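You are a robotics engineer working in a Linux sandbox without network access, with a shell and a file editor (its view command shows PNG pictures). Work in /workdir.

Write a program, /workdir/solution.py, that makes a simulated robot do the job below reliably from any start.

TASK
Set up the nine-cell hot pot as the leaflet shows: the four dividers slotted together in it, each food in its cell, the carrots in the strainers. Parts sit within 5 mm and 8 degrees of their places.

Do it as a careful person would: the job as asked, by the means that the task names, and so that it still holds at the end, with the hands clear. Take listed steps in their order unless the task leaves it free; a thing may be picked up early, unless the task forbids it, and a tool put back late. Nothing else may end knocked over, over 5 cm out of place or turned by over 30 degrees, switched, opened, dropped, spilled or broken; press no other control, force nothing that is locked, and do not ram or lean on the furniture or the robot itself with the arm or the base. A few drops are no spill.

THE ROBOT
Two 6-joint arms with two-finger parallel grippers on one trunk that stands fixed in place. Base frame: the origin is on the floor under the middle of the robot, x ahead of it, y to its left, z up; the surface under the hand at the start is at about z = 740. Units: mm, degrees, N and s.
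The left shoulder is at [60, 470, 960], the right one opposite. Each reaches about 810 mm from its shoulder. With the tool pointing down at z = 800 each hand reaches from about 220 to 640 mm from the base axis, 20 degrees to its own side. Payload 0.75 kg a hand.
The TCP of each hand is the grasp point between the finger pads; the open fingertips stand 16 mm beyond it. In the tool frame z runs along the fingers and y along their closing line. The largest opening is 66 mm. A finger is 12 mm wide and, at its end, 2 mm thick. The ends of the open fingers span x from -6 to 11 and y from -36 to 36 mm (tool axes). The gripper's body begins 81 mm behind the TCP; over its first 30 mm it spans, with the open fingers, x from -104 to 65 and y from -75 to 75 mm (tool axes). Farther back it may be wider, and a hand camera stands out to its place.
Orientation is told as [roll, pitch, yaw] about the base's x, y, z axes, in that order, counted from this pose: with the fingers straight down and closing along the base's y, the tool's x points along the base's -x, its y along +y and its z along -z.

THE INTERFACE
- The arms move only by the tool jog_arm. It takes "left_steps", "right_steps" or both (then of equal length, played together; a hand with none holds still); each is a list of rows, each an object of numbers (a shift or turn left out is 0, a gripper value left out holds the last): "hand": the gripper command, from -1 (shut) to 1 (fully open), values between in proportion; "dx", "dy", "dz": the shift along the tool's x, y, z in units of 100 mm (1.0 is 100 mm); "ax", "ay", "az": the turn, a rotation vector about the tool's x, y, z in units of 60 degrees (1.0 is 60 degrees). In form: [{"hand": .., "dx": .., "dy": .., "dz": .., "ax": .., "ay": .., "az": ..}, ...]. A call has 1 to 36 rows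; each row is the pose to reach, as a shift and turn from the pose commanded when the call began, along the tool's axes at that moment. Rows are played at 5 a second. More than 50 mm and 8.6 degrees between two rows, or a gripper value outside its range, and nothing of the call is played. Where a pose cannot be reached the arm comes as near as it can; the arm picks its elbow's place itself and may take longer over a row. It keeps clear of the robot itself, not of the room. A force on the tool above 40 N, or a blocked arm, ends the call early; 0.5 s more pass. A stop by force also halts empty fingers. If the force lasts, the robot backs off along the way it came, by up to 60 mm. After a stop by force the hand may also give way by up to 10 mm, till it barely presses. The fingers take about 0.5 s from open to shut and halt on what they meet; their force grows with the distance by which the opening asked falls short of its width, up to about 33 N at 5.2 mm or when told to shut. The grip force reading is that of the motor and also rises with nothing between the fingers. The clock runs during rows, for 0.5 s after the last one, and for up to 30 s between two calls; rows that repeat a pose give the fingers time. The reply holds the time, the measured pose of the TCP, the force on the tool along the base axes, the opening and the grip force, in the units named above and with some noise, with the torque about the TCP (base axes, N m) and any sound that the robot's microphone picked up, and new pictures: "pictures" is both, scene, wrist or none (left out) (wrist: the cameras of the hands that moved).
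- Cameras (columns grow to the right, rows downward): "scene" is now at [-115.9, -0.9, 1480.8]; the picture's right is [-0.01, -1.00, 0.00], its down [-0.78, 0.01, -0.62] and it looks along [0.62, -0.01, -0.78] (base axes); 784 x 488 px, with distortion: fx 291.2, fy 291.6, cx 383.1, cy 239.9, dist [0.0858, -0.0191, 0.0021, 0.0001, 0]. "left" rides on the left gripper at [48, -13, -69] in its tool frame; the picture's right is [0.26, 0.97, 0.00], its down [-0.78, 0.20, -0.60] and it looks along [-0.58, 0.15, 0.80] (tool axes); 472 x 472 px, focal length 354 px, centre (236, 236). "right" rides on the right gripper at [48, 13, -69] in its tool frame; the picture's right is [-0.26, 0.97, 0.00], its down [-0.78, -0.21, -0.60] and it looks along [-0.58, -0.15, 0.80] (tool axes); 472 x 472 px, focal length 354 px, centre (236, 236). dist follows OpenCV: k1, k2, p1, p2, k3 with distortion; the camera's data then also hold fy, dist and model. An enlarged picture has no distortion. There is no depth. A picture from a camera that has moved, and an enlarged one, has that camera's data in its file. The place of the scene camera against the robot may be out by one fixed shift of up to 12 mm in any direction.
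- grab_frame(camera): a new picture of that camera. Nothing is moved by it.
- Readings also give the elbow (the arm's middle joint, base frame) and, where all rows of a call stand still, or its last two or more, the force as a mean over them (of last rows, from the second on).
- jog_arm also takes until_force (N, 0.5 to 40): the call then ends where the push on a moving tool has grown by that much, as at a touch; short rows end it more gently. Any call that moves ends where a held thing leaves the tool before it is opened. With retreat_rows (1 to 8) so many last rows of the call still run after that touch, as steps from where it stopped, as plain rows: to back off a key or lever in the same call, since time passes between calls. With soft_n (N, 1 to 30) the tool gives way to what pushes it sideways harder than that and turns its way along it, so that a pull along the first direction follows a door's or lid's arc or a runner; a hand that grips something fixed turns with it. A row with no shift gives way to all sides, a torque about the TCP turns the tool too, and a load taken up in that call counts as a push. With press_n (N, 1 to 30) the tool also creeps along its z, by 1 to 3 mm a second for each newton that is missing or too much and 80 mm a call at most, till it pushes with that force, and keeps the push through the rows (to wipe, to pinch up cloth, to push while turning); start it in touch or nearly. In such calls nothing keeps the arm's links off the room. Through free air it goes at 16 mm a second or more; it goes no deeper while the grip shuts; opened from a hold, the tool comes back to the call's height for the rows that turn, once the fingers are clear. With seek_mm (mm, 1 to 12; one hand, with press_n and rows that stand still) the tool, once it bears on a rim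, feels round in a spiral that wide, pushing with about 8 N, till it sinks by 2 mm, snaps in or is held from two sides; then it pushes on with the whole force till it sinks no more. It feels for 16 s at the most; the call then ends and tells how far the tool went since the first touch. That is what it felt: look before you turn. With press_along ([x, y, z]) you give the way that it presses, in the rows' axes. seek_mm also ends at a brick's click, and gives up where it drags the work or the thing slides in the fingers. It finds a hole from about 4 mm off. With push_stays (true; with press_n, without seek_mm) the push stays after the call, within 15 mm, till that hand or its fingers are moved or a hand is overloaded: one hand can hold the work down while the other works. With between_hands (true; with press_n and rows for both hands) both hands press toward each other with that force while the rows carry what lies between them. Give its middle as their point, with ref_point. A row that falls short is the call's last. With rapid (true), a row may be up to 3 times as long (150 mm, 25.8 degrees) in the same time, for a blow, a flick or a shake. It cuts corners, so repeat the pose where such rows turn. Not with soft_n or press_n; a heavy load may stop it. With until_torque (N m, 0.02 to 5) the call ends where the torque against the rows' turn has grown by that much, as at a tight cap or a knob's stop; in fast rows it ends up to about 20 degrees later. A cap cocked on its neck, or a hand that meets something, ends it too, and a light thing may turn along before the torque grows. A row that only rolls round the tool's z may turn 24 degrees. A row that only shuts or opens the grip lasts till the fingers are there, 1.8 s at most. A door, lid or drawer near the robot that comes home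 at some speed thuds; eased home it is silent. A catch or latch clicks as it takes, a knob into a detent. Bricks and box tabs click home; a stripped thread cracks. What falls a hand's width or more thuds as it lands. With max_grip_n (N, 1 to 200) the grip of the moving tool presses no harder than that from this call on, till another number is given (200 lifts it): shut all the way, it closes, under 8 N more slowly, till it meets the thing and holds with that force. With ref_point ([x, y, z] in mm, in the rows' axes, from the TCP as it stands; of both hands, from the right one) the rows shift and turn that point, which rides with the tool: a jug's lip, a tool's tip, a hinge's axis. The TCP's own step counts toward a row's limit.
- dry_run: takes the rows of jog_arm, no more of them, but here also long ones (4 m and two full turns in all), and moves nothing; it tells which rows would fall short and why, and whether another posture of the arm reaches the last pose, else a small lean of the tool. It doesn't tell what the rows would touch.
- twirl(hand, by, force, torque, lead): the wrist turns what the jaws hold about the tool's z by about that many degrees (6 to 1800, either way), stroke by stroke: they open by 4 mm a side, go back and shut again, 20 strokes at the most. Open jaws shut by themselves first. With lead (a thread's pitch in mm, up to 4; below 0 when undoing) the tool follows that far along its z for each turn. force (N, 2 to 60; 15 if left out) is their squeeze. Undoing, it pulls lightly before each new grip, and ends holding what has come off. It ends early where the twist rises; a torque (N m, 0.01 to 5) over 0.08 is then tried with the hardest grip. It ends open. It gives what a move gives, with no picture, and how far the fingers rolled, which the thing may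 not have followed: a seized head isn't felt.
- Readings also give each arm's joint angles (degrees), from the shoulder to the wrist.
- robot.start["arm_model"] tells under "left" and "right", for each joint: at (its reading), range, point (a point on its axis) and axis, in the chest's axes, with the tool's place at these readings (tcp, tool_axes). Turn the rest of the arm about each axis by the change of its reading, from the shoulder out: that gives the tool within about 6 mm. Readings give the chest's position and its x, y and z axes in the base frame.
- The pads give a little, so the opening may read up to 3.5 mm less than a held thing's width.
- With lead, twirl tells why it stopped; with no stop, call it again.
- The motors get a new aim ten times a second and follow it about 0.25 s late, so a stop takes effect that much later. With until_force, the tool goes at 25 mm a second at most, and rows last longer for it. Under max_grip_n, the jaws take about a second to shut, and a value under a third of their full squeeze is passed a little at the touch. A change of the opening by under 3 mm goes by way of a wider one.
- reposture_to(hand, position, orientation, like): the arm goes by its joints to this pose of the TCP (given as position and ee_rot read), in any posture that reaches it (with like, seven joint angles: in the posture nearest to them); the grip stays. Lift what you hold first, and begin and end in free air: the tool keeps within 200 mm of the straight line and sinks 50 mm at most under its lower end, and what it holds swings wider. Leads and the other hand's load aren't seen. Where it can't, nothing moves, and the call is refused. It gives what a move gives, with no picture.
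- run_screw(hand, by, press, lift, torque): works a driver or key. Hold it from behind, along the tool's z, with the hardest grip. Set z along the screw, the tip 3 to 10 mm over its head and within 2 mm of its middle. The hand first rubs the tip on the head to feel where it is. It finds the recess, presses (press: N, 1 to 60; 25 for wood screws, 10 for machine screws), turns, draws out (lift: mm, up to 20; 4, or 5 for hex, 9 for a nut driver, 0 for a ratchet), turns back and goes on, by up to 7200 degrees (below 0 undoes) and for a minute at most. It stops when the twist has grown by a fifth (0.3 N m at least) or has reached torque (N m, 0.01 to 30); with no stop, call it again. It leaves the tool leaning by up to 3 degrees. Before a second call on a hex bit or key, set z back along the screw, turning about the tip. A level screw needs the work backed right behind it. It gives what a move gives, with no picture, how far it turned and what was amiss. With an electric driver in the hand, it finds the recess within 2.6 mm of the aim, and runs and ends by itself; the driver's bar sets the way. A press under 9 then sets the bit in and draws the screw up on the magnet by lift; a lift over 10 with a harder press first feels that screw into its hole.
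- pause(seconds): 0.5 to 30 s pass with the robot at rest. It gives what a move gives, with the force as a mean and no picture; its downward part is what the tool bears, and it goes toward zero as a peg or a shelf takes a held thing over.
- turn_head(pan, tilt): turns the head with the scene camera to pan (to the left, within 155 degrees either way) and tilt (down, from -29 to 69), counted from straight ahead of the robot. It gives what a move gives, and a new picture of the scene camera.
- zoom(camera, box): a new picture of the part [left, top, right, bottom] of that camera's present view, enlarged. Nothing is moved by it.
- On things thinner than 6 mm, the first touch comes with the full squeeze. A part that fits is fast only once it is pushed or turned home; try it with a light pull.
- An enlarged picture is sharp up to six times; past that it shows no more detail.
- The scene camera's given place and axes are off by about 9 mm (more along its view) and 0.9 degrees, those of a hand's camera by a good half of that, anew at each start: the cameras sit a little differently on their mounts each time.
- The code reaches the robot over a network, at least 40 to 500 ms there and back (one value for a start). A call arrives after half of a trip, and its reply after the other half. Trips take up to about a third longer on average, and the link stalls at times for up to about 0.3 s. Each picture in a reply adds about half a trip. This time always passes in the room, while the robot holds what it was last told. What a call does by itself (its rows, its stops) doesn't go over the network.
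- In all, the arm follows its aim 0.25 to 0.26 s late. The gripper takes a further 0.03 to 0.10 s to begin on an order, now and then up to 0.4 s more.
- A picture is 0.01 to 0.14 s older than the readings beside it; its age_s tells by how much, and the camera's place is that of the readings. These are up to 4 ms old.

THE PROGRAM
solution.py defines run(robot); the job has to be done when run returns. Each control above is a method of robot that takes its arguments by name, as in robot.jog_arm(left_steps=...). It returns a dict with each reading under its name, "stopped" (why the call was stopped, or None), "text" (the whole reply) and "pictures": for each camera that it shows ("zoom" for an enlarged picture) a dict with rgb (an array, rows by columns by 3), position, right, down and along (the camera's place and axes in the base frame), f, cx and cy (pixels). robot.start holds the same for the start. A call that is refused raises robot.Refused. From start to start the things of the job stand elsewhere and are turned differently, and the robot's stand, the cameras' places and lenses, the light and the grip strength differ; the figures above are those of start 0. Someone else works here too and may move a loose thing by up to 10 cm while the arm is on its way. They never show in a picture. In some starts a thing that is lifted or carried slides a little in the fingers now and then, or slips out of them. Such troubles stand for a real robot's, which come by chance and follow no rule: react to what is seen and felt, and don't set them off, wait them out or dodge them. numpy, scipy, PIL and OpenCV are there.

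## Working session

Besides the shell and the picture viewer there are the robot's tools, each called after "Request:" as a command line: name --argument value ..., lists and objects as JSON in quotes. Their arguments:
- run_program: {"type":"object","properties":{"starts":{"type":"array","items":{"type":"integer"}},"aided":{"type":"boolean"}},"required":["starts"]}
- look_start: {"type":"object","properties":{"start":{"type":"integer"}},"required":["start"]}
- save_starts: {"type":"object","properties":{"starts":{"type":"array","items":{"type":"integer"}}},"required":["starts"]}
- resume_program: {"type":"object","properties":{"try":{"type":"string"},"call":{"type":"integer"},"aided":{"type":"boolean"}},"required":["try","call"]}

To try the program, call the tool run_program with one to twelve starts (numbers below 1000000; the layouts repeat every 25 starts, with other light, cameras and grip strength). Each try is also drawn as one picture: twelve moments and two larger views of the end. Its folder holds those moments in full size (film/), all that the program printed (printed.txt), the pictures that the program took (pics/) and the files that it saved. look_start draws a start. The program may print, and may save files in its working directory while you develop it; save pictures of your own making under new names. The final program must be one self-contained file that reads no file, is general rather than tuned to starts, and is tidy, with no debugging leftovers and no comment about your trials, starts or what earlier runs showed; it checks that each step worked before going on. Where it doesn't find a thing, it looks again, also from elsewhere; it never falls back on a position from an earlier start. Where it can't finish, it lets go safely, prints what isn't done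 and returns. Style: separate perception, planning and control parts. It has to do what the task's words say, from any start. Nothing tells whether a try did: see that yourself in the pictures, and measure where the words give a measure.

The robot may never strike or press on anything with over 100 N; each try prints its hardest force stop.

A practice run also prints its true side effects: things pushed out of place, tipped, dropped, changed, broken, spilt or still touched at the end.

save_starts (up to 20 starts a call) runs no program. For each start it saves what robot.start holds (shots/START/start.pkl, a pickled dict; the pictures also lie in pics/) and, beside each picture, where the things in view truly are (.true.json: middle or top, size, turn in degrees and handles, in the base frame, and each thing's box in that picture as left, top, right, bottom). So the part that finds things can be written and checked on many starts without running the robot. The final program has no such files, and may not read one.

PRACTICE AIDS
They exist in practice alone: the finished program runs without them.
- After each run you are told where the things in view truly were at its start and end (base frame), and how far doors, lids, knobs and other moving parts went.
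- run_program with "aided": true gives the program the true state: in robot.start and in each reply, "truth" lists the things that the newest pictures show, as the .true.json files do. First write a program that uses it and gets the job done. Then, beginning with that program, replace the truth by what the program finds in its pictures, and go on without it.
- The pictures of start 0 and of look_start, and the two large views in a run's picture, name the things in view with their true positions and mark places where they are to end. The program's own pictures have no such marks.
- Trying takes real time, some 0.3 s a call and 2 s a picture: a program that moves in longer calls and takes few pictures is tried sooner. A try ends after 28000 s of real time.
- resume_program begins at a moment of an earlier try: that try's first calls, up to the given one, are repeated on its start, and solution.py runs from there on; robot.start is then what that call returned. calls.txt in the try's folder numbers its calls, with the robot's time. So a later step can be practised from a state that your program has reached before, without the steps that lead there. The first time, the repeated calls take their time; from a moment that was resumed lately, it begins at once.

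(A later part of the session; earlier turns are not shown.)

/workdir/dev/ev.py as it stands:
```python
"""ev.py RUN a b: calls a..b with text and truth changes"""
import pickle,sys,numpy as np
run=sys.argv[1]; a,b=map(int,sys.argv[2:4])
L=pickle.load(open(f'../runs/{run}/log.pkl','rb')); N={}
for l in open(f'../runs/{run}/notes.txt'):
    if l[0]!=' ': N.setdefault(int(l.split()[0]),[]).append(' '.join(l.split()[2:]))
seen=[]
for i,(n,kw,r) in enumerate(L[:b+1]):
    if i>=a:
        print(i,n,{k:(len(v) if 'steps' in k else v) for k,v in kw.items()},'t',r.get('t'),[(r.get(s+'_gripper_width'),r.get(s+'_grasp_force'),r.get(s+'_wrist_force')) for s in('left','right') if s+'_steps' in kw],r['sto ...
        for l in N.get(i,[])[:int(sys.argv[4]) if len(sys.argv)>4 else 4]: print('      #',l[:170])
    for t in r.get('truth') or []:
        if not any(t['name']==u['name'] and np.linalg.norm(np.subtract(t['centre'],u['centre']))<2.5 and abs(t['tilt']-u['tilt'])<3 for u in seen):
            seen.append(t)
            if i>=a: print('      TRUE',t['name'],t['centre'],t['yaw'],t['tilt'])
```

Request:
run_program --starts '[24,41,45,46,25,26,27,28,29,30,31,32]' --aided true

```text
start 24: the program ran to its end; ended at 1014 s after 377 calls; force stops 0; side effects: none; picture: runs/026_start24/film.png
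truly, at the start (base frame, mm): square pot middle [571.0, 26.0, 772.0], turned -88.0 degrees; slotted divider middle [592.0, 329.0, 777.0], turned -6.0 degrees; slotted divider middle [585.0, 260.0, 777.0], turned -6.0 degrees; slotted divider middle [588.0, 294.0, 777.0], turned -6.0 degrees; slotted divider middle [581.0, 225.0, 777.0], turned -6.0 degrees; strainer middle [648.0, -181.0, 790.0], turned -68.0 degrees; strainer middle [673.0, -301.0, 790.0], turned -122.0 degrees; corn round middle [396.0, -192.0, 756.0], turned -94.0 degrees; corn round middle [478.0, -328.0, 756.0], turned -84.0 degrees; tofu cube middle [467.0, -187.0, 761.0], turned -88.0 degrees; tofu cube middle [543.0, -252.0, 761.0], turned -80.0 degrees; shiitake mushroom middle [402.0, -263.0, 756.0], turned -92.0 degrees; shiitake mushroom middle [549.0, -323.0, 756.0], turned -78.0 degrees; carrot round middle [407.0, -334.0, 756.0], turned -90.0 degrees; carrot round middle [538.0, -181.0, 756.0], turned -82.0 degrees; soup base block middle [472.0, -258.0, 757.0], turned -86.0 degrees
truly, at the end (base frame, mm): square pot middle [567.0, 25.0, 772.0], turned -89.0 degrees; slotted divider middle [604.0, 27.0, 771.0], turned -89.0 degrees; slotted divider middle [528.0, 25.0, 771.0], turned -89.0 degrees; slotted divider middle [567.0, -11.0, 771.0], turned 2.0 degrees; slotted divider middle [566.0, 63.0, 771.0], turned 1.0 degrees; strainer middle [570.0, -53.0, 794.0], turned -88.0 degrees; strainer middle [566.0, 104.0, 794.0], turned 91.0 degrees; corn round middle [642.0, 104.0, 756.0], turned -98.0 degrees; corn round middle [493.0, -52.0, 756.0], turned -86.0 degrees; tofu cube middle [492.0, 23.0, 761.0], turned -89.0 degrees; tofu cube middle [643.0, 30.0, 761.0], turned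 -88.0 degrees; shiitake mushroom middle [489.0, 99.0, 756.0], turned -88.0 degrees; shiitake mushroom middle [645.0, -49.0, 756.0], turned -88.0 degrees; carrot round middle [569.0, -51.0, 760.0], turned -93.0 degrees; carrot round middle [565.0, 100.0, 760.0], turned -84.0 degrees; soup base block middle [567.0, 25.0, 757.0], turned -89.0 degrees
The hot pot is set up.

start 41: the program ran to its end; ended at 864 s after 339 calls; force stops 0; side effects: none; picture: runs/026_start41/film.png
truly, at the start (base frame, mm): square pot middle [584.0, 19.0, 772.0], turned -93.0 degrees; slotted divider middle [513.0, 340.0, 777.0], turned 12.0 degrees; slotted divider middle [527.0, 271.0, 777.0], turned 12.0 degrees; slotted divider middle [520.0, 306.0, 777.0], turned 12.0 degrees; slotted divider middle [534.0, 237.0, 777.0], turned 12.0 degrees; strainer middle [713.0, -194.0, 790.0], turned -104.0 degrees; strainer middle [685.0, -350.0, 790.0], turned -89.0 degrees; corn round middle [461.0, -183.0, 756.0], turned -100.0 degrees; corn round middle [528.0, -327.0, 756.0], turned -90.0 degrees; tofu cube middle [532.0, -185.0, 761.0], turned -94.0 degrees; tofu cube middle [601.0, -258.0, 761.0], turned -86.0 degrees; shiitake mushroom middle [459.0, -254.0, 756.0], turned -98.0 degrees; shiitake mushroom middle [599.0, -329.0, 756.0], turned -84.0 degrees; carrot round middle [457.0, -325.0, 756.0], turned -96.0 degrees; carrot round middle [603.0, -188.0, 756.0], turned -88.0 degrees; soup base block middle [530.0, -256.0, 757.0], turned -92.0 degrees
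truly, at the end (base frame, mm): square pot middle [580.0, 19.0, 772.0], turned -93.0 degrees; slotted divider middle [618.0, 18.0, 771.0], turned -93.0 degrees; slotted divider middle [542.0, 21.0, 771.0], turned -93.0 degrees; slotted divider middle [577.0, -19.0, 771.0], turned -2.0 degrees; slotted divider middle [581.0, 57.0, 771.0], turned -3.0 degrees; strainer middle [576.0, -58.0, 794.0], turned -93.0 degrees; strainer middle [583.0, 96.0, 794.0], turned 88.0 degrees; corn round middle [661.0, 92.0, 756.0], turned -101.0 degrees; corn round middle [501.0, -54.0, 756.0], turned -91.0 degrees; tofu cube middle [655.0, 16.0, 761.0], turned -93.0 degrees; tofu cube middle [503.0, 25.0, 761.0], turned -93.0 degrees; shiitake mushroom middle [508.0, 98.0, 756.0], turned -93.0 degrees; shiitake mushroom middle [652.0, -61.0, 756.0], turned -93.0 degrees; carrot round middle [584.0, 96.0, 760.0], turned -97.0 degrees; carrot round middle [576.0, -57.0, 760.0], turned -179.0 degrees; soup base block middle [581.0, 20.0, 757.0], turned -93.0 degrees
The hot pot is set up.

start 45: the program ran to its end; ended at 729 s after 328 calls; force stops 0; side effects: none; picture: runs/026_start45/film.png
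truly, at the start (base frame, mm): square pot middle [525.0, 21.0, 772.0], turned -92.0 degrees; slotted divider middle [577.0, 329.0, 777.0], turned -16.0 degrees; slotted divider middle [557.0, 262.0, 777.0], turned -16.0 degrees; slotted divider middle [567.0, 295.0, 777.0], turned -16.0 degrees; slotted divider middle [548.0, 228.0, 777.0], turned -16.0 degrees; strainer middle [717.0, -215.0, 790.0], turned -76.0 degrees; strainer middle [692.0, -319.0, 790.0], turned -95.0 degrees; corn round middle [415.0, -194.0, 756.0], turned -94.0 degrees; corn round middle [496.0, -330.0, 756.0], turned -84.0 degrees; tofu cube middle [486.0, -189.0, 761.0], turned -88.0 degrees; tofu cube middle [562.0, -254.0, 761.0], turned -80.0 degrees; shiitake mushroom middle [420.0, -264.0, 756.0], turned -92.0 degrees; shiitake mushroom middle [567.0, -325.0, 756.0], turned -78.0 degrees; carrot round middle [425.0, -335.0, 756.0], turned -90.0 degrees; carrot round middle [556.0, -183.0, 756.0], turned -82.0 degrees; soup base block middle [491.0, -259.0, 757.0], turned -86.0 degrees
truly, at the end (base frame, mm): square pot middle [520.0, 20.0, 772.0], turned -92.0 degrees; slotted divider middle [558.0, 17.0, 771.0], turned -92.0 degrees; slotted divider middle [482.0, 22.0, 771.0], turned -92.0 degrees; slotted divider middle [518.0, -19.0, 771.0], turned -4.0 degrees; slotted divider middle [522.0, 59.0, 771.0], turned -4.0 degrees; strainer middle [520.0, -58.0, 794.0], turned -92.0 degrees; strainer middle [523.0, 99.0, 794.0], turned 88.0 degrees; corn round middle [600.0, 93.0, 756.0], turned -101.0 degrees; corn round middle [440.0, -53.0, 756.0], turned -91.0 degrees; tofu cube middle [597.0, 16.0, 761.0], turned -93.0 degrees; tofu cube middle [445.0, 23.0, 761.0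], turned -92.0 degrees; shiitake mushroom middle [449.0, 100.0, 756.0], turned -92.0 degrees; shiitake mushroom middle [594.0, -59.0, 756.0], turned -93.0 degrees; carrot round middle [518.0, -56.0, 760.0], turned -97.0 degrees; carrot round middle [524.0, 96.0, 760.0], turned -88.0 degrees; soup base block middle [520.0, 19.0, 757.0], turned -93.0 degrees
The hot pot is set up.

start 46: the program ran to its end; ended at 919 s after 397 calls; force stops 0; side effects: none; picture: runs/026_start46/film.png
truly, at the start (base frame, mm): square pot middle [573.0, 34.0, 772.0], turned -90.0 degrees; slotted divider middle [516.0, 356.0, 777.0], turned -12.0 degrees; slotted divider middle [502.0, 288.0, 777.0], turned -12.0 degrees; slotted divider middle [509.0, 322.0, 777.0], turned -12.0 degrees; slotted divider middle [495.0, 254.0, 777.0], turned -12.0 degrees; strainer middle [685.0, -203.0, 790.0], turned -102.0 degrees; strainer middle [708.0, -323.0, 790.0], turned -101.0 degrees; corn round middle [450.0, -184.0, 756.0], turned -104.0 degrees; corn round middle [506.0, -333.0, 756.0], turned -94.0 degrees; tofu cube middle [520.0, -192.0, 761.0], turned -98.0 degrees; tofu cube middle [584.0, -270.0, 761.0], turned -90.0 degrees; shiitake mushroom middle [442.0, -255.0, 756.0], turned -102.0 degrees; shiitake mushroom middle [576.0, -340.0, 756.0], turned -88.0 degrees; carrot round middle [435.0, -325.0, 756.0], turned -100.0 degrees; carrot round middle [591.0, -199.0, 756.0], turned -92.0 degrees; soup base block middle [513.0, -262.0, 757.0], turned -96.0 degrees
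truly, at the end (base frame, mm): square pot middle [568.0, 34.0, 772.0], turned -90.0 degrees; slotted divider middle [605.0, 33.0, 771.0], turned -91.0 degrees; slotted divider middle [529.0, 34.0, 771.0], turned -90.0 degrees; slotted divider middle [568.0, -5.0, 771.0], turned -1.0 degrees; slotted divider middle [568.0, 72.0, 771.0], turned -1.0 degrees; strainer middle [568.0, -45.0, 794.0], turned -90.0 degrees; strainer middle [568.0, 110.0, 794.0], turned 90.0 degrees; corn round middle [645.0, 109.0, 756.0], turned -99.0 degrees; corn round middle [490.0, -42.0, 756.0], turned -90.0 degrees; tofu cube middle [643.0, 33.0, 761.0], turned -90.0 degrees; tofu cube middle [492.0, 34.0, 761.0], turned -90.0 degrees; shiitake mushroom middle [493.0, 110.0, 756.0], turned -90.0 degrees; shiitake mushroom middle [644.0, -43.0, 756.0], turned -90.0 degrees; carrot round middle [568.0, -42.0, 760.0], turned -95.0 degrees; carrot round middle [569.0, 109.0, 760.0], turned -71.0 degrees; soup base block middle [568.0, 33.0, 757.0], turned -91.0 degrees
Looking again, as the pot is not where it was.
The hot pot is set up.

start 25: the program ran to its end; ended at 916 s after 341 calls; force stops 0; side effects: none; picture: runs/026_start25/film.png
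truly, at the start (base frame, mm): square pot middle [532.0, 32.0, 772.0], turned -91.0 degrees; slotted divider middle [577.0, 346.0, 777.0], turned -13.0 degrees; slotted divider middle [560.0, 278.0, 777.0], turned -13.0 degrees; slotted divider middle [569.0, 312.0, 777.0], turned -13.0 degrees; slotted divider middle [552.0, 244.0, 777.0], turned -13.0 degrees; strainer middle [691.0, -206.0, 790.0], turned -84.0 degrees; strainer middle [687.0, -310.0, 790.0], turned -66.0 degrees; corn round middle [428.0, -176.0, 756.0], turned -101.0 degrees; corn round middle [492.0, -322.0, 756.0], turned -91.0 degrees; tofu cube middle [499.0, -180.0, 761.0], turned -95.0 degrees; tofu cube middle [567.0, -254.0, 761.0], turned -87.0 degrees; shiitake mushroom middle [425.0, -247.0, 756.0], turned -99.0 degrees; shiitake mushroom middle [563.0, -325.0, 756.0], turned -85.0 degrees; carrot round middle [421.0, -318.0, 756.0], turned -97.0 degrees; carrot round middle [570.0, -183.0, 756.0], turned -89.0 degrees; soup base block middle [496.0, -251.0, 757.0], turned -93.0 degrees
truly, at the end (base frame, mm): square pot middle [528.0, 31.0, 772.0], turned -91.0 degrees; slotted divider middle [565.0, 31.0, 771.0], turned -91.0 degrees; slotted divider middle [490.0, 33.0, 771.0], turned -91.0 degrees; slotted divider middle [526.0, -6.0, 771.0], turned -1.0 degrees; slotted divider middle [528.0, 70.0, 771.0], turned -2.0 degrees; strainer middle [527.0, -47.0, 794.0], turned -91.0 degrees; strainer middle [531.0, 109.0, 794.0], turned 89.0 degrees; corn round middle [607.0, 106.0, 756.0], turned -99.0 degrees; corn round middle [451.0, -43.0, 756.0], turned -89.0 degrees; tofu cube middle [452.0, 34.0, 761.0], turned -91.0 degrees; tofu cube middle [605.0, 31.0, 761.0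], turned -90.0 degrees; shiitake mushroom middle [451.0, 109.0, 756.0], turned -91.0 degrees; shiitake mushroom middle [602.0, -46.0, 756.0], turned -91.0 degrees; carrot round middle [525.0, -45.0, 760.0], turned -95.0 degrees; carrot round middle [530.0, 107.0, 760.0], turned -87.0 degrees; soup base block middle [528.0, 31.0, 757.0], turned -91.0 degrees
Looking again, as the mushroom is not in the fingers.
The hot pot is set up.

start 26: the program ran to its end; ended at 815 s after 344 calls; force stops 0; side effects: none; picture: runs/026_start26/film.png
truly, at the start (base frame, mm): square pot middle [573.0, 27.0, 772.0], turned -85.0 degrees; slotted divider middle [518.0, 352.0, 777.0], turned 28.0 degrees; slotted divider middle [551.0, 290.0, 777.0], turned 28.0 degrees; slotted divider middle [535.0, 321.0, 777.0], turned 28.0 degrees; slotted divider middle [568.0, 260.0, 777.0], turned 28.0 degrees; strainer middle [671.0, -199.0, 790.0], turned -94.0 degrees; strainer middle [674.0, -336.0, 790.0], turned -63.0 degrees; corn round middle [421.0, -187.0, 756.0], turned -101.0 degrees; corn round middle [486.0, -332.0, 756.0], turned -91.0 degrees; tofu cube middle [492.0, -190.0, 761.0], turned -95.0 degrees; tofu cube middle [560.0, -264.0, 761.0], turned -87.0 degrees; shiitake mushroom middle [418.0, -258.0, 756.0], turned -99.0 degrees; shiitake mushroom middle [557.0, -335.0, 756.0], turned -85.0 degrees; carrot round middle [415.0, -329.0, 756.0], turned -97.0 degrees; carrot round middle [563.0, -194.0, 756.0], turned -89.0 degrees; soup base block middle [489.0, -261.0, 757.0], turned -93.0 degrees
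truly, at the end (base frame, mm): square pot middle [568.0, 27.0, 772.0], turned -85.0 degrees; slotted divider middle [605.0, 30.0, 771.0], turned -85.0 degrees; slotted divider middle [531.0, 25.0, 771.0], turned -85.0 degrees; slotted divider middle [571.0, -10.0, 771.0], turned 5.0 degrees; slotted divider middle [565.0, 66.0, 771.0], turned 3.0 degrees; strainer middle [576.0, -51.0, 794.0], turned -85.0 degrees; strainer middle [559.0, 105.0, 794.0], turned 96.0 degrees; corn round middle [636.0, 108.0, 756.0], turned -93.0 degrees; corn round middle [500.0, -55.0, 756.0], turned -83.0 degrees; tofu cube middle [493.0, 23.0, 761.0], turned -85.0 degrees; tofu cube middle [643.0, 34.0, 761.0], turned -85.0 degrees; shiitake mushroom middle [485.0, 98.0, 756.0], turned -85.0 degrees; shiitake mushroom middle [650.0, -43.0, 756.0], turned -84.0 degrees; carrot round middle [575.0, -47.0, 760.0], turned -89.0 degrees; carrot round middle [560.0, 103.0, 760.0], turned -66.0 degrees; soup base block middle [568.0, 27.0, 757.0], turned -85.0 degrees
The hot pot is set up.

start 27: the program ran to its end; ended at 833 s after 331 calls; force stops 0; side effects: none; picture: runs/026_start27/film.png
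truly, at the start (base frame, mm): square pot middle [534.0, 20.0, 772.0], turned -90.0 degrees; slotted divider middle [518.0, 348.0, 777.0], turned -26.0 degrees; slotted divider middle [487.0, 285.0, 777.0], turned -26.0 degrees; slotted divider middle [503.0, 317.0, 777.0], turned -26.0 degrees; slotted divider middle [472.0, 254.0, 777.0], turned -26.0 degrees; strainer middle [701.0, -202.0, 790.0], turned -103.0 degrees; strainer middle [703.0, -319.0, 790.0], turned -96.0 degrees; corn round middle [460.0, -179.0, 756.0], turned -98.0 degrees; corn round middle [530.0, -321.0, 756.0], turned -88.0 degrees; tofu cube middle [531.0, -179.0, 761.0], turned -92.0 degrees; tofu cube middle [601.0, -251.0, 761.0], turned -84.0 degrees; shiitake mushroom middle [459.0, -250.0, 756.0], turned -96.0 degrees; shiitake mushroom middle [601.0, -322.0, 756.0], turned -82.0 degrees; carrot round middle [459.0, -321.0, 756.0], turned -94.0 degrees; carrot round middle [602.0, -180.0, 756.0], turned -86.0 degrees; soup base block middle [530.0, -250.0, 757.0], turned -90.0 degrees
truly, at the end (base frame, mm): square pot middle [528.0, 21.0, 772.0], turned -90.0 degrees; slotted divider middle [490.0, 21.0, 771.0], turned -90.0 degrees; slotted divider middle [565.0, 21.0, 771.0], turned -90.0 degrees; slotted divider middle [527.0, 59.0, 771.0], turned 0.0 degrees; slotted divider middle [528.0, -17.0, 771.0], turned -1.0 degrees; strainer middle [530.0, -57.0, 794.0], turned -90.0 degrees; strainer middle [527.0, 99.0, 794.0], turned 90.0 degrees; corn round middle [603.0, 97.0, 756.0], turned -98.0 degrees; corn round middle [453.0, -55.0, 756.0], turned -87.0 degrees; tofu cube middle [605.0, 22.0, 761.0], turned -90.0 degrees; tofu cube middle [453.0, 21.0, 761.0],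 turned -90.0 degrees; shiitake mushroom middle [452.0, 97.0, 756.0], turned -90.0 degrees; shiitake mushroom middle [603.0, -55.0, 756.0], turned -90.0 degrees; carrot round middle [529.0, -55.0, 760.0], turned -94.0 degrees; carrot round middle [528.0, 96.0, 760.0], turned -86.0 degrees; soup base block middle [529.0, 21.0, 757.0], turned -90.0 degrees
The hot pot is set up.

start 28: the program ran to its end; ended at 796 s after 364 calls; force stops 0; side effects: none; picture: runs/026_start28/film.png
truly, at the start (base frame, mm): square pot middle [529.0, 23.0, 772.0], turned -85.0 degrees; slotted divider middle [560.0, 338.0, 777.0], turned -1.0 degrees; slotted divider middle [559.0, 268.0, 777.0], turned -1.0 degrees; slotted divider middle [559.0, 303.0, 777.0], turned -1.0 degrees; slotted divider middle [558.0, 233.0, 777.0], turned -1.0 degrees; strainer middle [731.0, -190.0, 790.0], turned -104.0 degrees; strainer middle [658.0, -331.0, 790.0], turned -99.0 degrees; corn round middle [413.0, -204.0, 756.0], turned -95.0 degrees; corn round middle [492.0, -342.0, 756.0], turned -85.0 degrees; tofu cube middle [484.0, -200.0, 761.0], turned -89.0 degrees; tofu cube middle [559.0, -267.0, 761.0], turned -81.0 degrees; shiitake mushroom middle [417.0, -275.0, 756.0], turned -93.0 degrees; shiitake mushroom middle [563.0, -338.0, 756.0], turned -79.0 degrees; carrot round middle [422.0, -346.0, 756.0], turned -91.0 degrees; carrot round middle [555.0, -196.0, 756.0], turned -83.0 degrees; soup base block middle [488.0, -271.0, 757.0], turned -87.0 degrees
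truly, at the end (base frame, mm): square pot middle [524.0, 22.0, 772.0], turned -85.0 degrees; slotted divider middle [561.0, 26.0, 771.0], turned -85.0 degrees; slotted divider middle [486.0, 20.0, 771.0], turned -85.0 degrees; slotted divider middle [528.0, -14.0, 771.0], turned 5.0 degrees; slotted divider middle [520.0, 61.0, 771.0], turned 3.0 degrees; strainer middle [532.0, -55.0, 794.0], turned -85.0 degrees; strainer middle [516.0, 99.0, 794.0], turned 95.0 degrees; corn round middle [593.0, 105.0, 756.0], turned -93.0 degrees; corn round middle [455.0, -60.0, 756.0], turned -82.0 degrees; tofu cube middle [601.0, 29.0, 761.0], turned -85.0 degrees; tofu cube middle [448.0, 17.0, 761.0], turned -85.0 degrees; shiitake mushroom middle [442.0, 92.0, 756.0], turned -85.0 degrees; shiitake mushroom middle [607.0, -45.0, 756.0], turned -85.0 degrees; carrot round middle [531.0, -53.0, 760.0], turned -89.0 degrees; carrot round middle [515.0, 97.0, 760.0], turned -66.0 degrees; soup base block middle [524.0, 22.0, 757.0], turned -85.0 degrees
Looking again, as the mushroom is not in the fingers.
The hot pot is set up.

start 29: the program ran to its end; ended at 812 s after 354 calls; force stops 0; side effects: none; picture: runs/026_start29/film.png
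truly, at the start (base frame, mm): square pot middle [539.0, 28.0, 772.0], turned -90.0 degrees; slotted divider middle [591.0, 344.0, 777.0], turned -6.0 degrees; slotted divider middle [584.0, 274.0, 777.0], turned -6.0 degrees; slotted divider middle [588.0, 309.0, 777.0], turned -6.0 degrees; slotted divider middle [581.0, 239.0, 777.0], turned -6.0 degrees; strainer middle [700.0, -195.0, 790.0], turned -87.0 degrees; strainer middle [693.0, -319.0, 790.0], turned -87.0 degrees; corn round middle [422.0, -187.0, 756.0], turned -100.0 degrees; corn round middle [487.0, -332.0, 756.0], turned -90.0 degrees; tofu cube middle [493.0, -190.0, 761.0], turned -94.0 degrees; tofu cube middle [561.0, -264.0, 761.0], turned -86.0 degrees; shiitake mushroom middle [419.0, -258.0, 756.0], turned -98.0 degrees; shiitake mushroom middle [558.0, -335.0, 756.0], turned -84.0 degrees; carrot round middle [416.0, -329.0, 756.0], turned -96.0 degrees; carrot round middle [564.0, -193.0, 756.0], turned -88.0 degrees; soup base block middle [490.0, -261.0, 757.0], turned -92.0 degrees
truly, at the end (base frame, mm): square pot middle [533.0, 27.0, 772.0], turned -90.0 degrees; slotted divider middle [570.0, 28.0, 771.0], turned -90.0 degrees; slotted divider middle [494.0, 27.0, 771.0], turned -90.0 degrees; slotted divider middle [532.0, -10.0, 771.0], turned 0.0 degrees; slotted divider middle [532.0, 66.0, 771.0], turned 0.0 degrees; strainer middle [534.0, -51.0, 794.0], turned -90.0 degrees; strainer middle [533.0, 105.0, 794.0], turned 90.0 degrees; corn round middle [608.0, 103.0, 756.0], turned -101.0 degrees; corn round middle [458.0, -48.0, 756.0], turned -84.0 degrees; tofu cube middle [457.0, 28.0, 761.0], turned -90.0 degrees; tofu cube middle [609.0, 29.0, 761.0], turned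 -89.0 degrees; shiitake mushroom middle [457.0, 102.0, 756.0], turned -90.0 degrees; shiitake mushroom middle [610.0, -49.0, 756.0], turned -90.0 degrees; carrot round middle [533.0, -48.0, 760.0], turned -94.0 degrees; carrot round middle [532.0, 101.0, 760.0], turned -85.0 degrees; soup base block middle [533.0, 27.0, 757.0], turned -90.0 degrees
Looking again, as the move was stopped: stopped in row 10 (right hand): the held thing left the tool; the commanded pose is now the measured one.
The hot pot is set up.

start 30: the program ran to its end; ended at 983 s after 373 calls; force stops 0; side effects: none; picture: runs/026_start30/film.png
truly, at the start (base frame, mm): square pot middle [514.0, 22.0, 772.0], turned -93.0 degrees; slotted divider middle [550.0, 346.0, 777.0], turned -13.0 degrees; slotted divider middle [534.0, 277.0, 777.0], turned -13.0 degrees; slotted divider middle [542.0, 312.0, 777.0], turned -13.0 degrees; slotted divider middle [527.0, 243.0, 777.0], turned -13.0 degrees; strainer middle [713.0, -197.0, 790.0], turned -84.0 degrees; strainer middle [727.0, -312.0, 790.0], turned -61.0 degrees; corn round middle [431.0, -185.0, 756.0], turned -97.0 degrees; corn round middle [505.0, -326.0, 756.0], turned -87.0 degrees; tofu cube middle [502.0, -184.0, 761.0], turned -91.0 degrees; tofu cube middle [574.0, -253.0, 761.0], turned -83.0 degrees; shiitake mushroom middle [432.0, -256.0, 756.0], turned -95.0 degrees; shiitake mushroom middle [576.0, -324.0, 756.0], turned -81.0 degrees; carrot round middle [434.0, -327.0, 756.0], turned -93.0 degrees; carrot round middle [573.0, -182.0, 756.0], turned -85.0 degrees; soup base block middle [503.0, -255.0, 757.0], turned -89.0 degrees
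truly, at the end (base frame, mm): square pot middle [509.0, 21.0, 772.0], turned -93.0 degrees; slotted divider middle [547.0, 18.0, 771.0], turned -93.0 degrees; slotted divider middle [470.0, 24.0, 771.0], turned -93.0 degrees; slotted divider middle [506.0, -17.0, 771.0], turned -5.0 degrees; slotted divider middle [511.0, 58.0, 771.0], turned -4.0 degrees; strainer middle [506.0, -56.0, 794.0], turned -93.0 degrees; strainer middle [513.0, 100.0, 794.0], turned 87.0 degrees; corn round middle [589.0, 92.0, 756.0], turned -101.0 degrees; corn round middle [429.0, -50.0, 756.0], turned -91.0 degrees; tofu cube middle [584.0, 16.0, 761.0], turned -93.0 degrees; tofu cube middle [432.0, 25.0, 761.0], turned -93.0 degrees; shiitake mushroom middle [436.0, 103.0, 756.0], turned -93.0 degrees; shiitake mushroom middle [581.0, -58.0, 756.0], turned -93.0 degrees; carrot round middle [505.0, -54.0, 760.0], turned -103.0 degrees; carrot round middle [513.0, 96.0, 760.0], turned -74.0 degrees; soup base block middle [509.0, 20.0, 757.0], turned -93.0 degrees
The hot pot is set up.

start 31: the program ran to its end; ended at 529 s after 221 calls; force stops 0; side effects: none; picture: runs/026_start31/film.png
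truly, at the start (base frame, mm): square pot middle [540.0, 21.0, 772.0], turned -89.0 degrees; slotted divider middle [409.0, 335.0, 777.0], turned 25.0 degrees; slotted divider middle [439.0, 271.0, 777.0], turned 25.0 degrees; slotted divider middle [424.0, 303.0, 777.0], turned 25.0 degrees; slotted divider middle [454.0, 240.0, 777.0], turned 25.0 degrees; strainer middle [712.0, -203.0, 790.0], turned -64.0 degrees; strainer middle [734.0, -302.0, 790.0], turned -89.0 degrees; corn round middle [452.0, -202.0, 756.0], turned -99.0 degrees; corn round middle [520.0, -345.0, 756.0], turned -89.0 degrees; tofu cube middle [523.0, -203.0, 761.0], turned -93.0 degrees; tofu cube middle [593.0, -276.0, 761.0], turned -85.0 degrees; shiitake mushroom middle [451.0, -273.0, 756.0], turned -97.0 degrees; shiitake mushroom middle [591.0, -347.0, 756.0], turned -83.0 degrees; carrot round middle [449.0, -344.0, 756.0], turned -95.0 degrees; carrot round middle [594.0, -205.0, 756.0], turned -87.0 degrees; soup base block middle [522.0, -274.0, 757.0], turned -91.0 degrees
truly, at the end (base frame, mm): square pot middle [537.0, 21.0, 772.0], turned -89.0 degrees; slotted divider middle [574.0, 22.0, 771.0], turned -89.0 degrees; slotted divider middle [498.0, 22.0, 771.0], turned -89.0 degrees; slotted divider middle [390.0, 173.0, 746.0], turned 13.0 degrees; slotted divider middle [537.0, -17.0, 771.0], turned 1.0 degrees; strainer middle [712.0, -203.0, 790.0], turned -64.0 degrees; strainer middle [734.0, -302.0, 790.0], turned -89.0 degrees; corn round middle [452.0, -202.0, 756.0], turned -99.0 degrees; corn round middle [520.0, -345.0, 756.0], turned -89.0 degrees; tofu cube middle [523.0, -203.0, 761.0], turned -93.0 degrees; tofu cube middle [593.0, -276.0,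 761.0], turned -85.0 degrees; shiitake mushroom middle [451.0, -273.0, 756.0], turned -97.0 degrees; shiitake mushroom middle [591.0, -347.0, 756.0], turned -83.0 degrees; carrot round middle [449.0, -344.0, 756.0], turned -95.0 degrees; carrot round middle [594.0, -205.0, 756.0], turned -87.0 degrees; soup base block middle [522.0, -274.0, 757.0], turned -91.0 degrees
Looking again, as the move was stopped: stopped in row 15 (left hand): the held thing left the tool; the commanded pose is now the measured one.
Not done: the upper divider at cell (+0, +0.5); the strainer at cell (+0, +1); the strainer at cell (+0, -1); the tofu at cell (+1, +0); the tofu at cell (-1, +0); the corn at cell (+1, +1); the corn at cell (-1, -1); the soup at cell (+0, +0); the carrot at cell (+0, +1); the carrot at cell (+0, -1); the mushroom at cell (-1, +1); the mushroom at cell (+1, -1).

start 32: the program ran to its end; ended at 892 s after 361 calls; force stops 0; side effects: none; picture: runs/026_start32/film.png
truly, at the start (base frame, mm): square pot middle [539.0, 27.0, 772.0], turned -89.0 degrees; slotted divider middle [541.0, 326.0, 777.0], turned -14.0 degrees; slotted divider middle [524.0, 258.0, 777.0], turned -14.0 degrees; slotted divider middle [532.0, 292.0, 777.0], turned -14.0 degrees; slotted divider middle [515.0, 224.0, 777.0], turned -14.0 degrees; strainer middle [693.0, -208.0, 790.0], turned -72.0 degrees; strainer middle [669.0, -343.0, 790.0], turned -93.0 degrees; corn round middle [421.0, -187.0, 756.0], turned -100.0 degrees; corn round middle [487.0, -332.0, 756.0], turned -90.0 degrees; tofu cube middle [492.0, -190.0, 761.0], turned -94.0 degrees; tofu cube middle [560.0, -263.0, 761.0], turned -86.0 degrees; shiitake mushroom middle [418.0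, -258.0, 756.0], turned -98.0 degrees; shiitake mushroom middle [558.0, -334.0, 756.0], turned -84.0 degrees; carrot round middle [416.0, -329.0, 756.0], turned -96.0 degrees; carrot round middle [563.0, -192.0, 756.0], turned -88.0 degrees; soup base block middle [489.0, -261.0, 757.0], turned -92.0 degrees
truly, at the end (base frame, mm): square pot middle [534.0, 26.0, 772.0], turned -89.0 degrees; slotted divider middle [571.0, 27.0, 771.0], turned -89.0 degrees; slotted divider middle [496.0, 26.0, 771.0], turned -89.0 degrees; slotted divider middle [534.0, -11.0, 771.0], turned 1.0 degrees; slotted divider middle [533.0, 64.0, 771.0], turned 1.0 degrees; strainer middle [536.0, -51.0, 794.0], turned -89.0 degrees; strainer middle [533.0, 105.0, 794.0], turned 91.0 degrees; corn round middle [459.0, -51.0, 756.0], turned -96.0 degrees; corn round middle [610.0, 103.0, 756.0], turned -88.0 degrees; tofu cube middle [458.0, 26.0, 761.0], turned -89.0 degrees; tofu cube middle [610.0, 27.0, 761.0], turned -89.0 degrees; shiitake mushroom middle [458.0, 102.0, 756.0], turned -89.0 degrees; shiitake mushroom middle [612.0, -50.0, 756.0], turned -89.0 degrees; carrot round middle [536.0, -49.0, 760.0], turned -94.0 degrees; carrot round middle [535.0, 104.0, 760.0], turned -70.0 degrees; soup base block middle [534.0, 27.0, 757.0], turned -89.0 degrees
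Looking again, as the corn is not where it was.
The hot pot is set up.
```

```bash
cd /workdir/dev && grep -n TROUBLE ../runs/026_start31/notes.txt; n=$(grep -m1 TROUBLE ../runs/026_start31/notes.txt | cut -d' ' -f1); python ev.py 026_start31 $((n-5)) $((n+3)) 2; ls ../runs/026_start31/film
```

```text
223:100 39/304 TROUBLE the move was stopped: stopped in row 15 (left hand): the held thing left the tool; the commanded pose is now the measured one
95 jog_arm {'left_steps': 24} t 245.4 [(24.0, 0.2, [3.2, -1.8, -1.1])]  
      # go left [426.3 303.4 846.8 -0.0 -5.0 25.6] off [0.8 1.5 -0.6] 0.29
96 grab_frame {'camera': 'left'} t None []  
      # bearings left Fit(q0.78 s13 n1.3) [0.1 0.4 -1.2 0.1 0.2 0.0]
      # standing upper divider Fit(q0.68 s28 n0.7) 1 [-0.2 0.6 -0.2 0.2 -0.0 -0.2]
97 jog_arm {'left_steps': 12} t 249.1 [(24.0, 0.0, [0.6, -0.6, 2.4])]  
      # go left [429.4 305.4 801.8 0.2 -5.0 25.4] off [0.1 1.2 -0.8] 0.21
98 jog_arm {'left_steps': 6, 'max_grip_n': 200} t 251.0 [(1.4, 30.9, [0.4, -1.9, -0.1])]  
      # grip upper divider 1.40 30.90
99 jog_arm {'left_steps': 10} t 253.8 [(1.2, 30.9, [-0.1, 0.1, -4.0])]  
      # go left [429.5 306.5 841.1 0.2 -4.8 25.6] off [0.5 -0.7 0.1] 0.19
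      # grip upper divider 1.20 30.90
      TRUE slotted divider [424.0, 303.0, 817.0] 25.0 180
100 jog_arm {'left_steps': 24} t 257.5 [(0.1, 23.9, [2.8, -3.8, -0.9])] stopped in row 15 (left hand): the held thing left the tool; the commanded pose is now the measured one 
      # TROUBLE the move was stopped: stopped in row 15 (left hand): the held thing left the tool; the commanded pose is now the measured one
      TRUE slotted divider [391.0, 172.0, 746.0] 20.0 101
      TRUE slotted divider [453.0, 242.0, 777.0] 25.0 175
101 jog_arm {'left_steps': 3} t 258.8 [(7.8, 0.1, [3.2, -3.5, -1.0])]  
102 jog_arm {'left_steps': 18} t 263.2 [(7.8, 0.0, [0.1, -0.8, -2.4])]  
      # go left [300.0 480.0 1000.0 0.0 0.0 -30.0] off [-1.0 1.0 1.9] 0.16
103 reposture_to {'hand': 'left', 'position': [298.05474855329123, 481.6995794022663, 1005.8795097200748], 'orientation': [1.0091159671185774, -1.1523441869627224, -36.306793076050916], 'like': [-2.8, -22.5, 0.0, 123.8, 0.0, 78.2, -39.1]} t 264.2 []  
00_0s.png
01_24s.png
02_61s.png
03_94s.png
04_126s.png
05_152s.png
06_199s.png
07_234s.png
08_298s.png
09_370s.png
10_438s.png
11_529s.png
```

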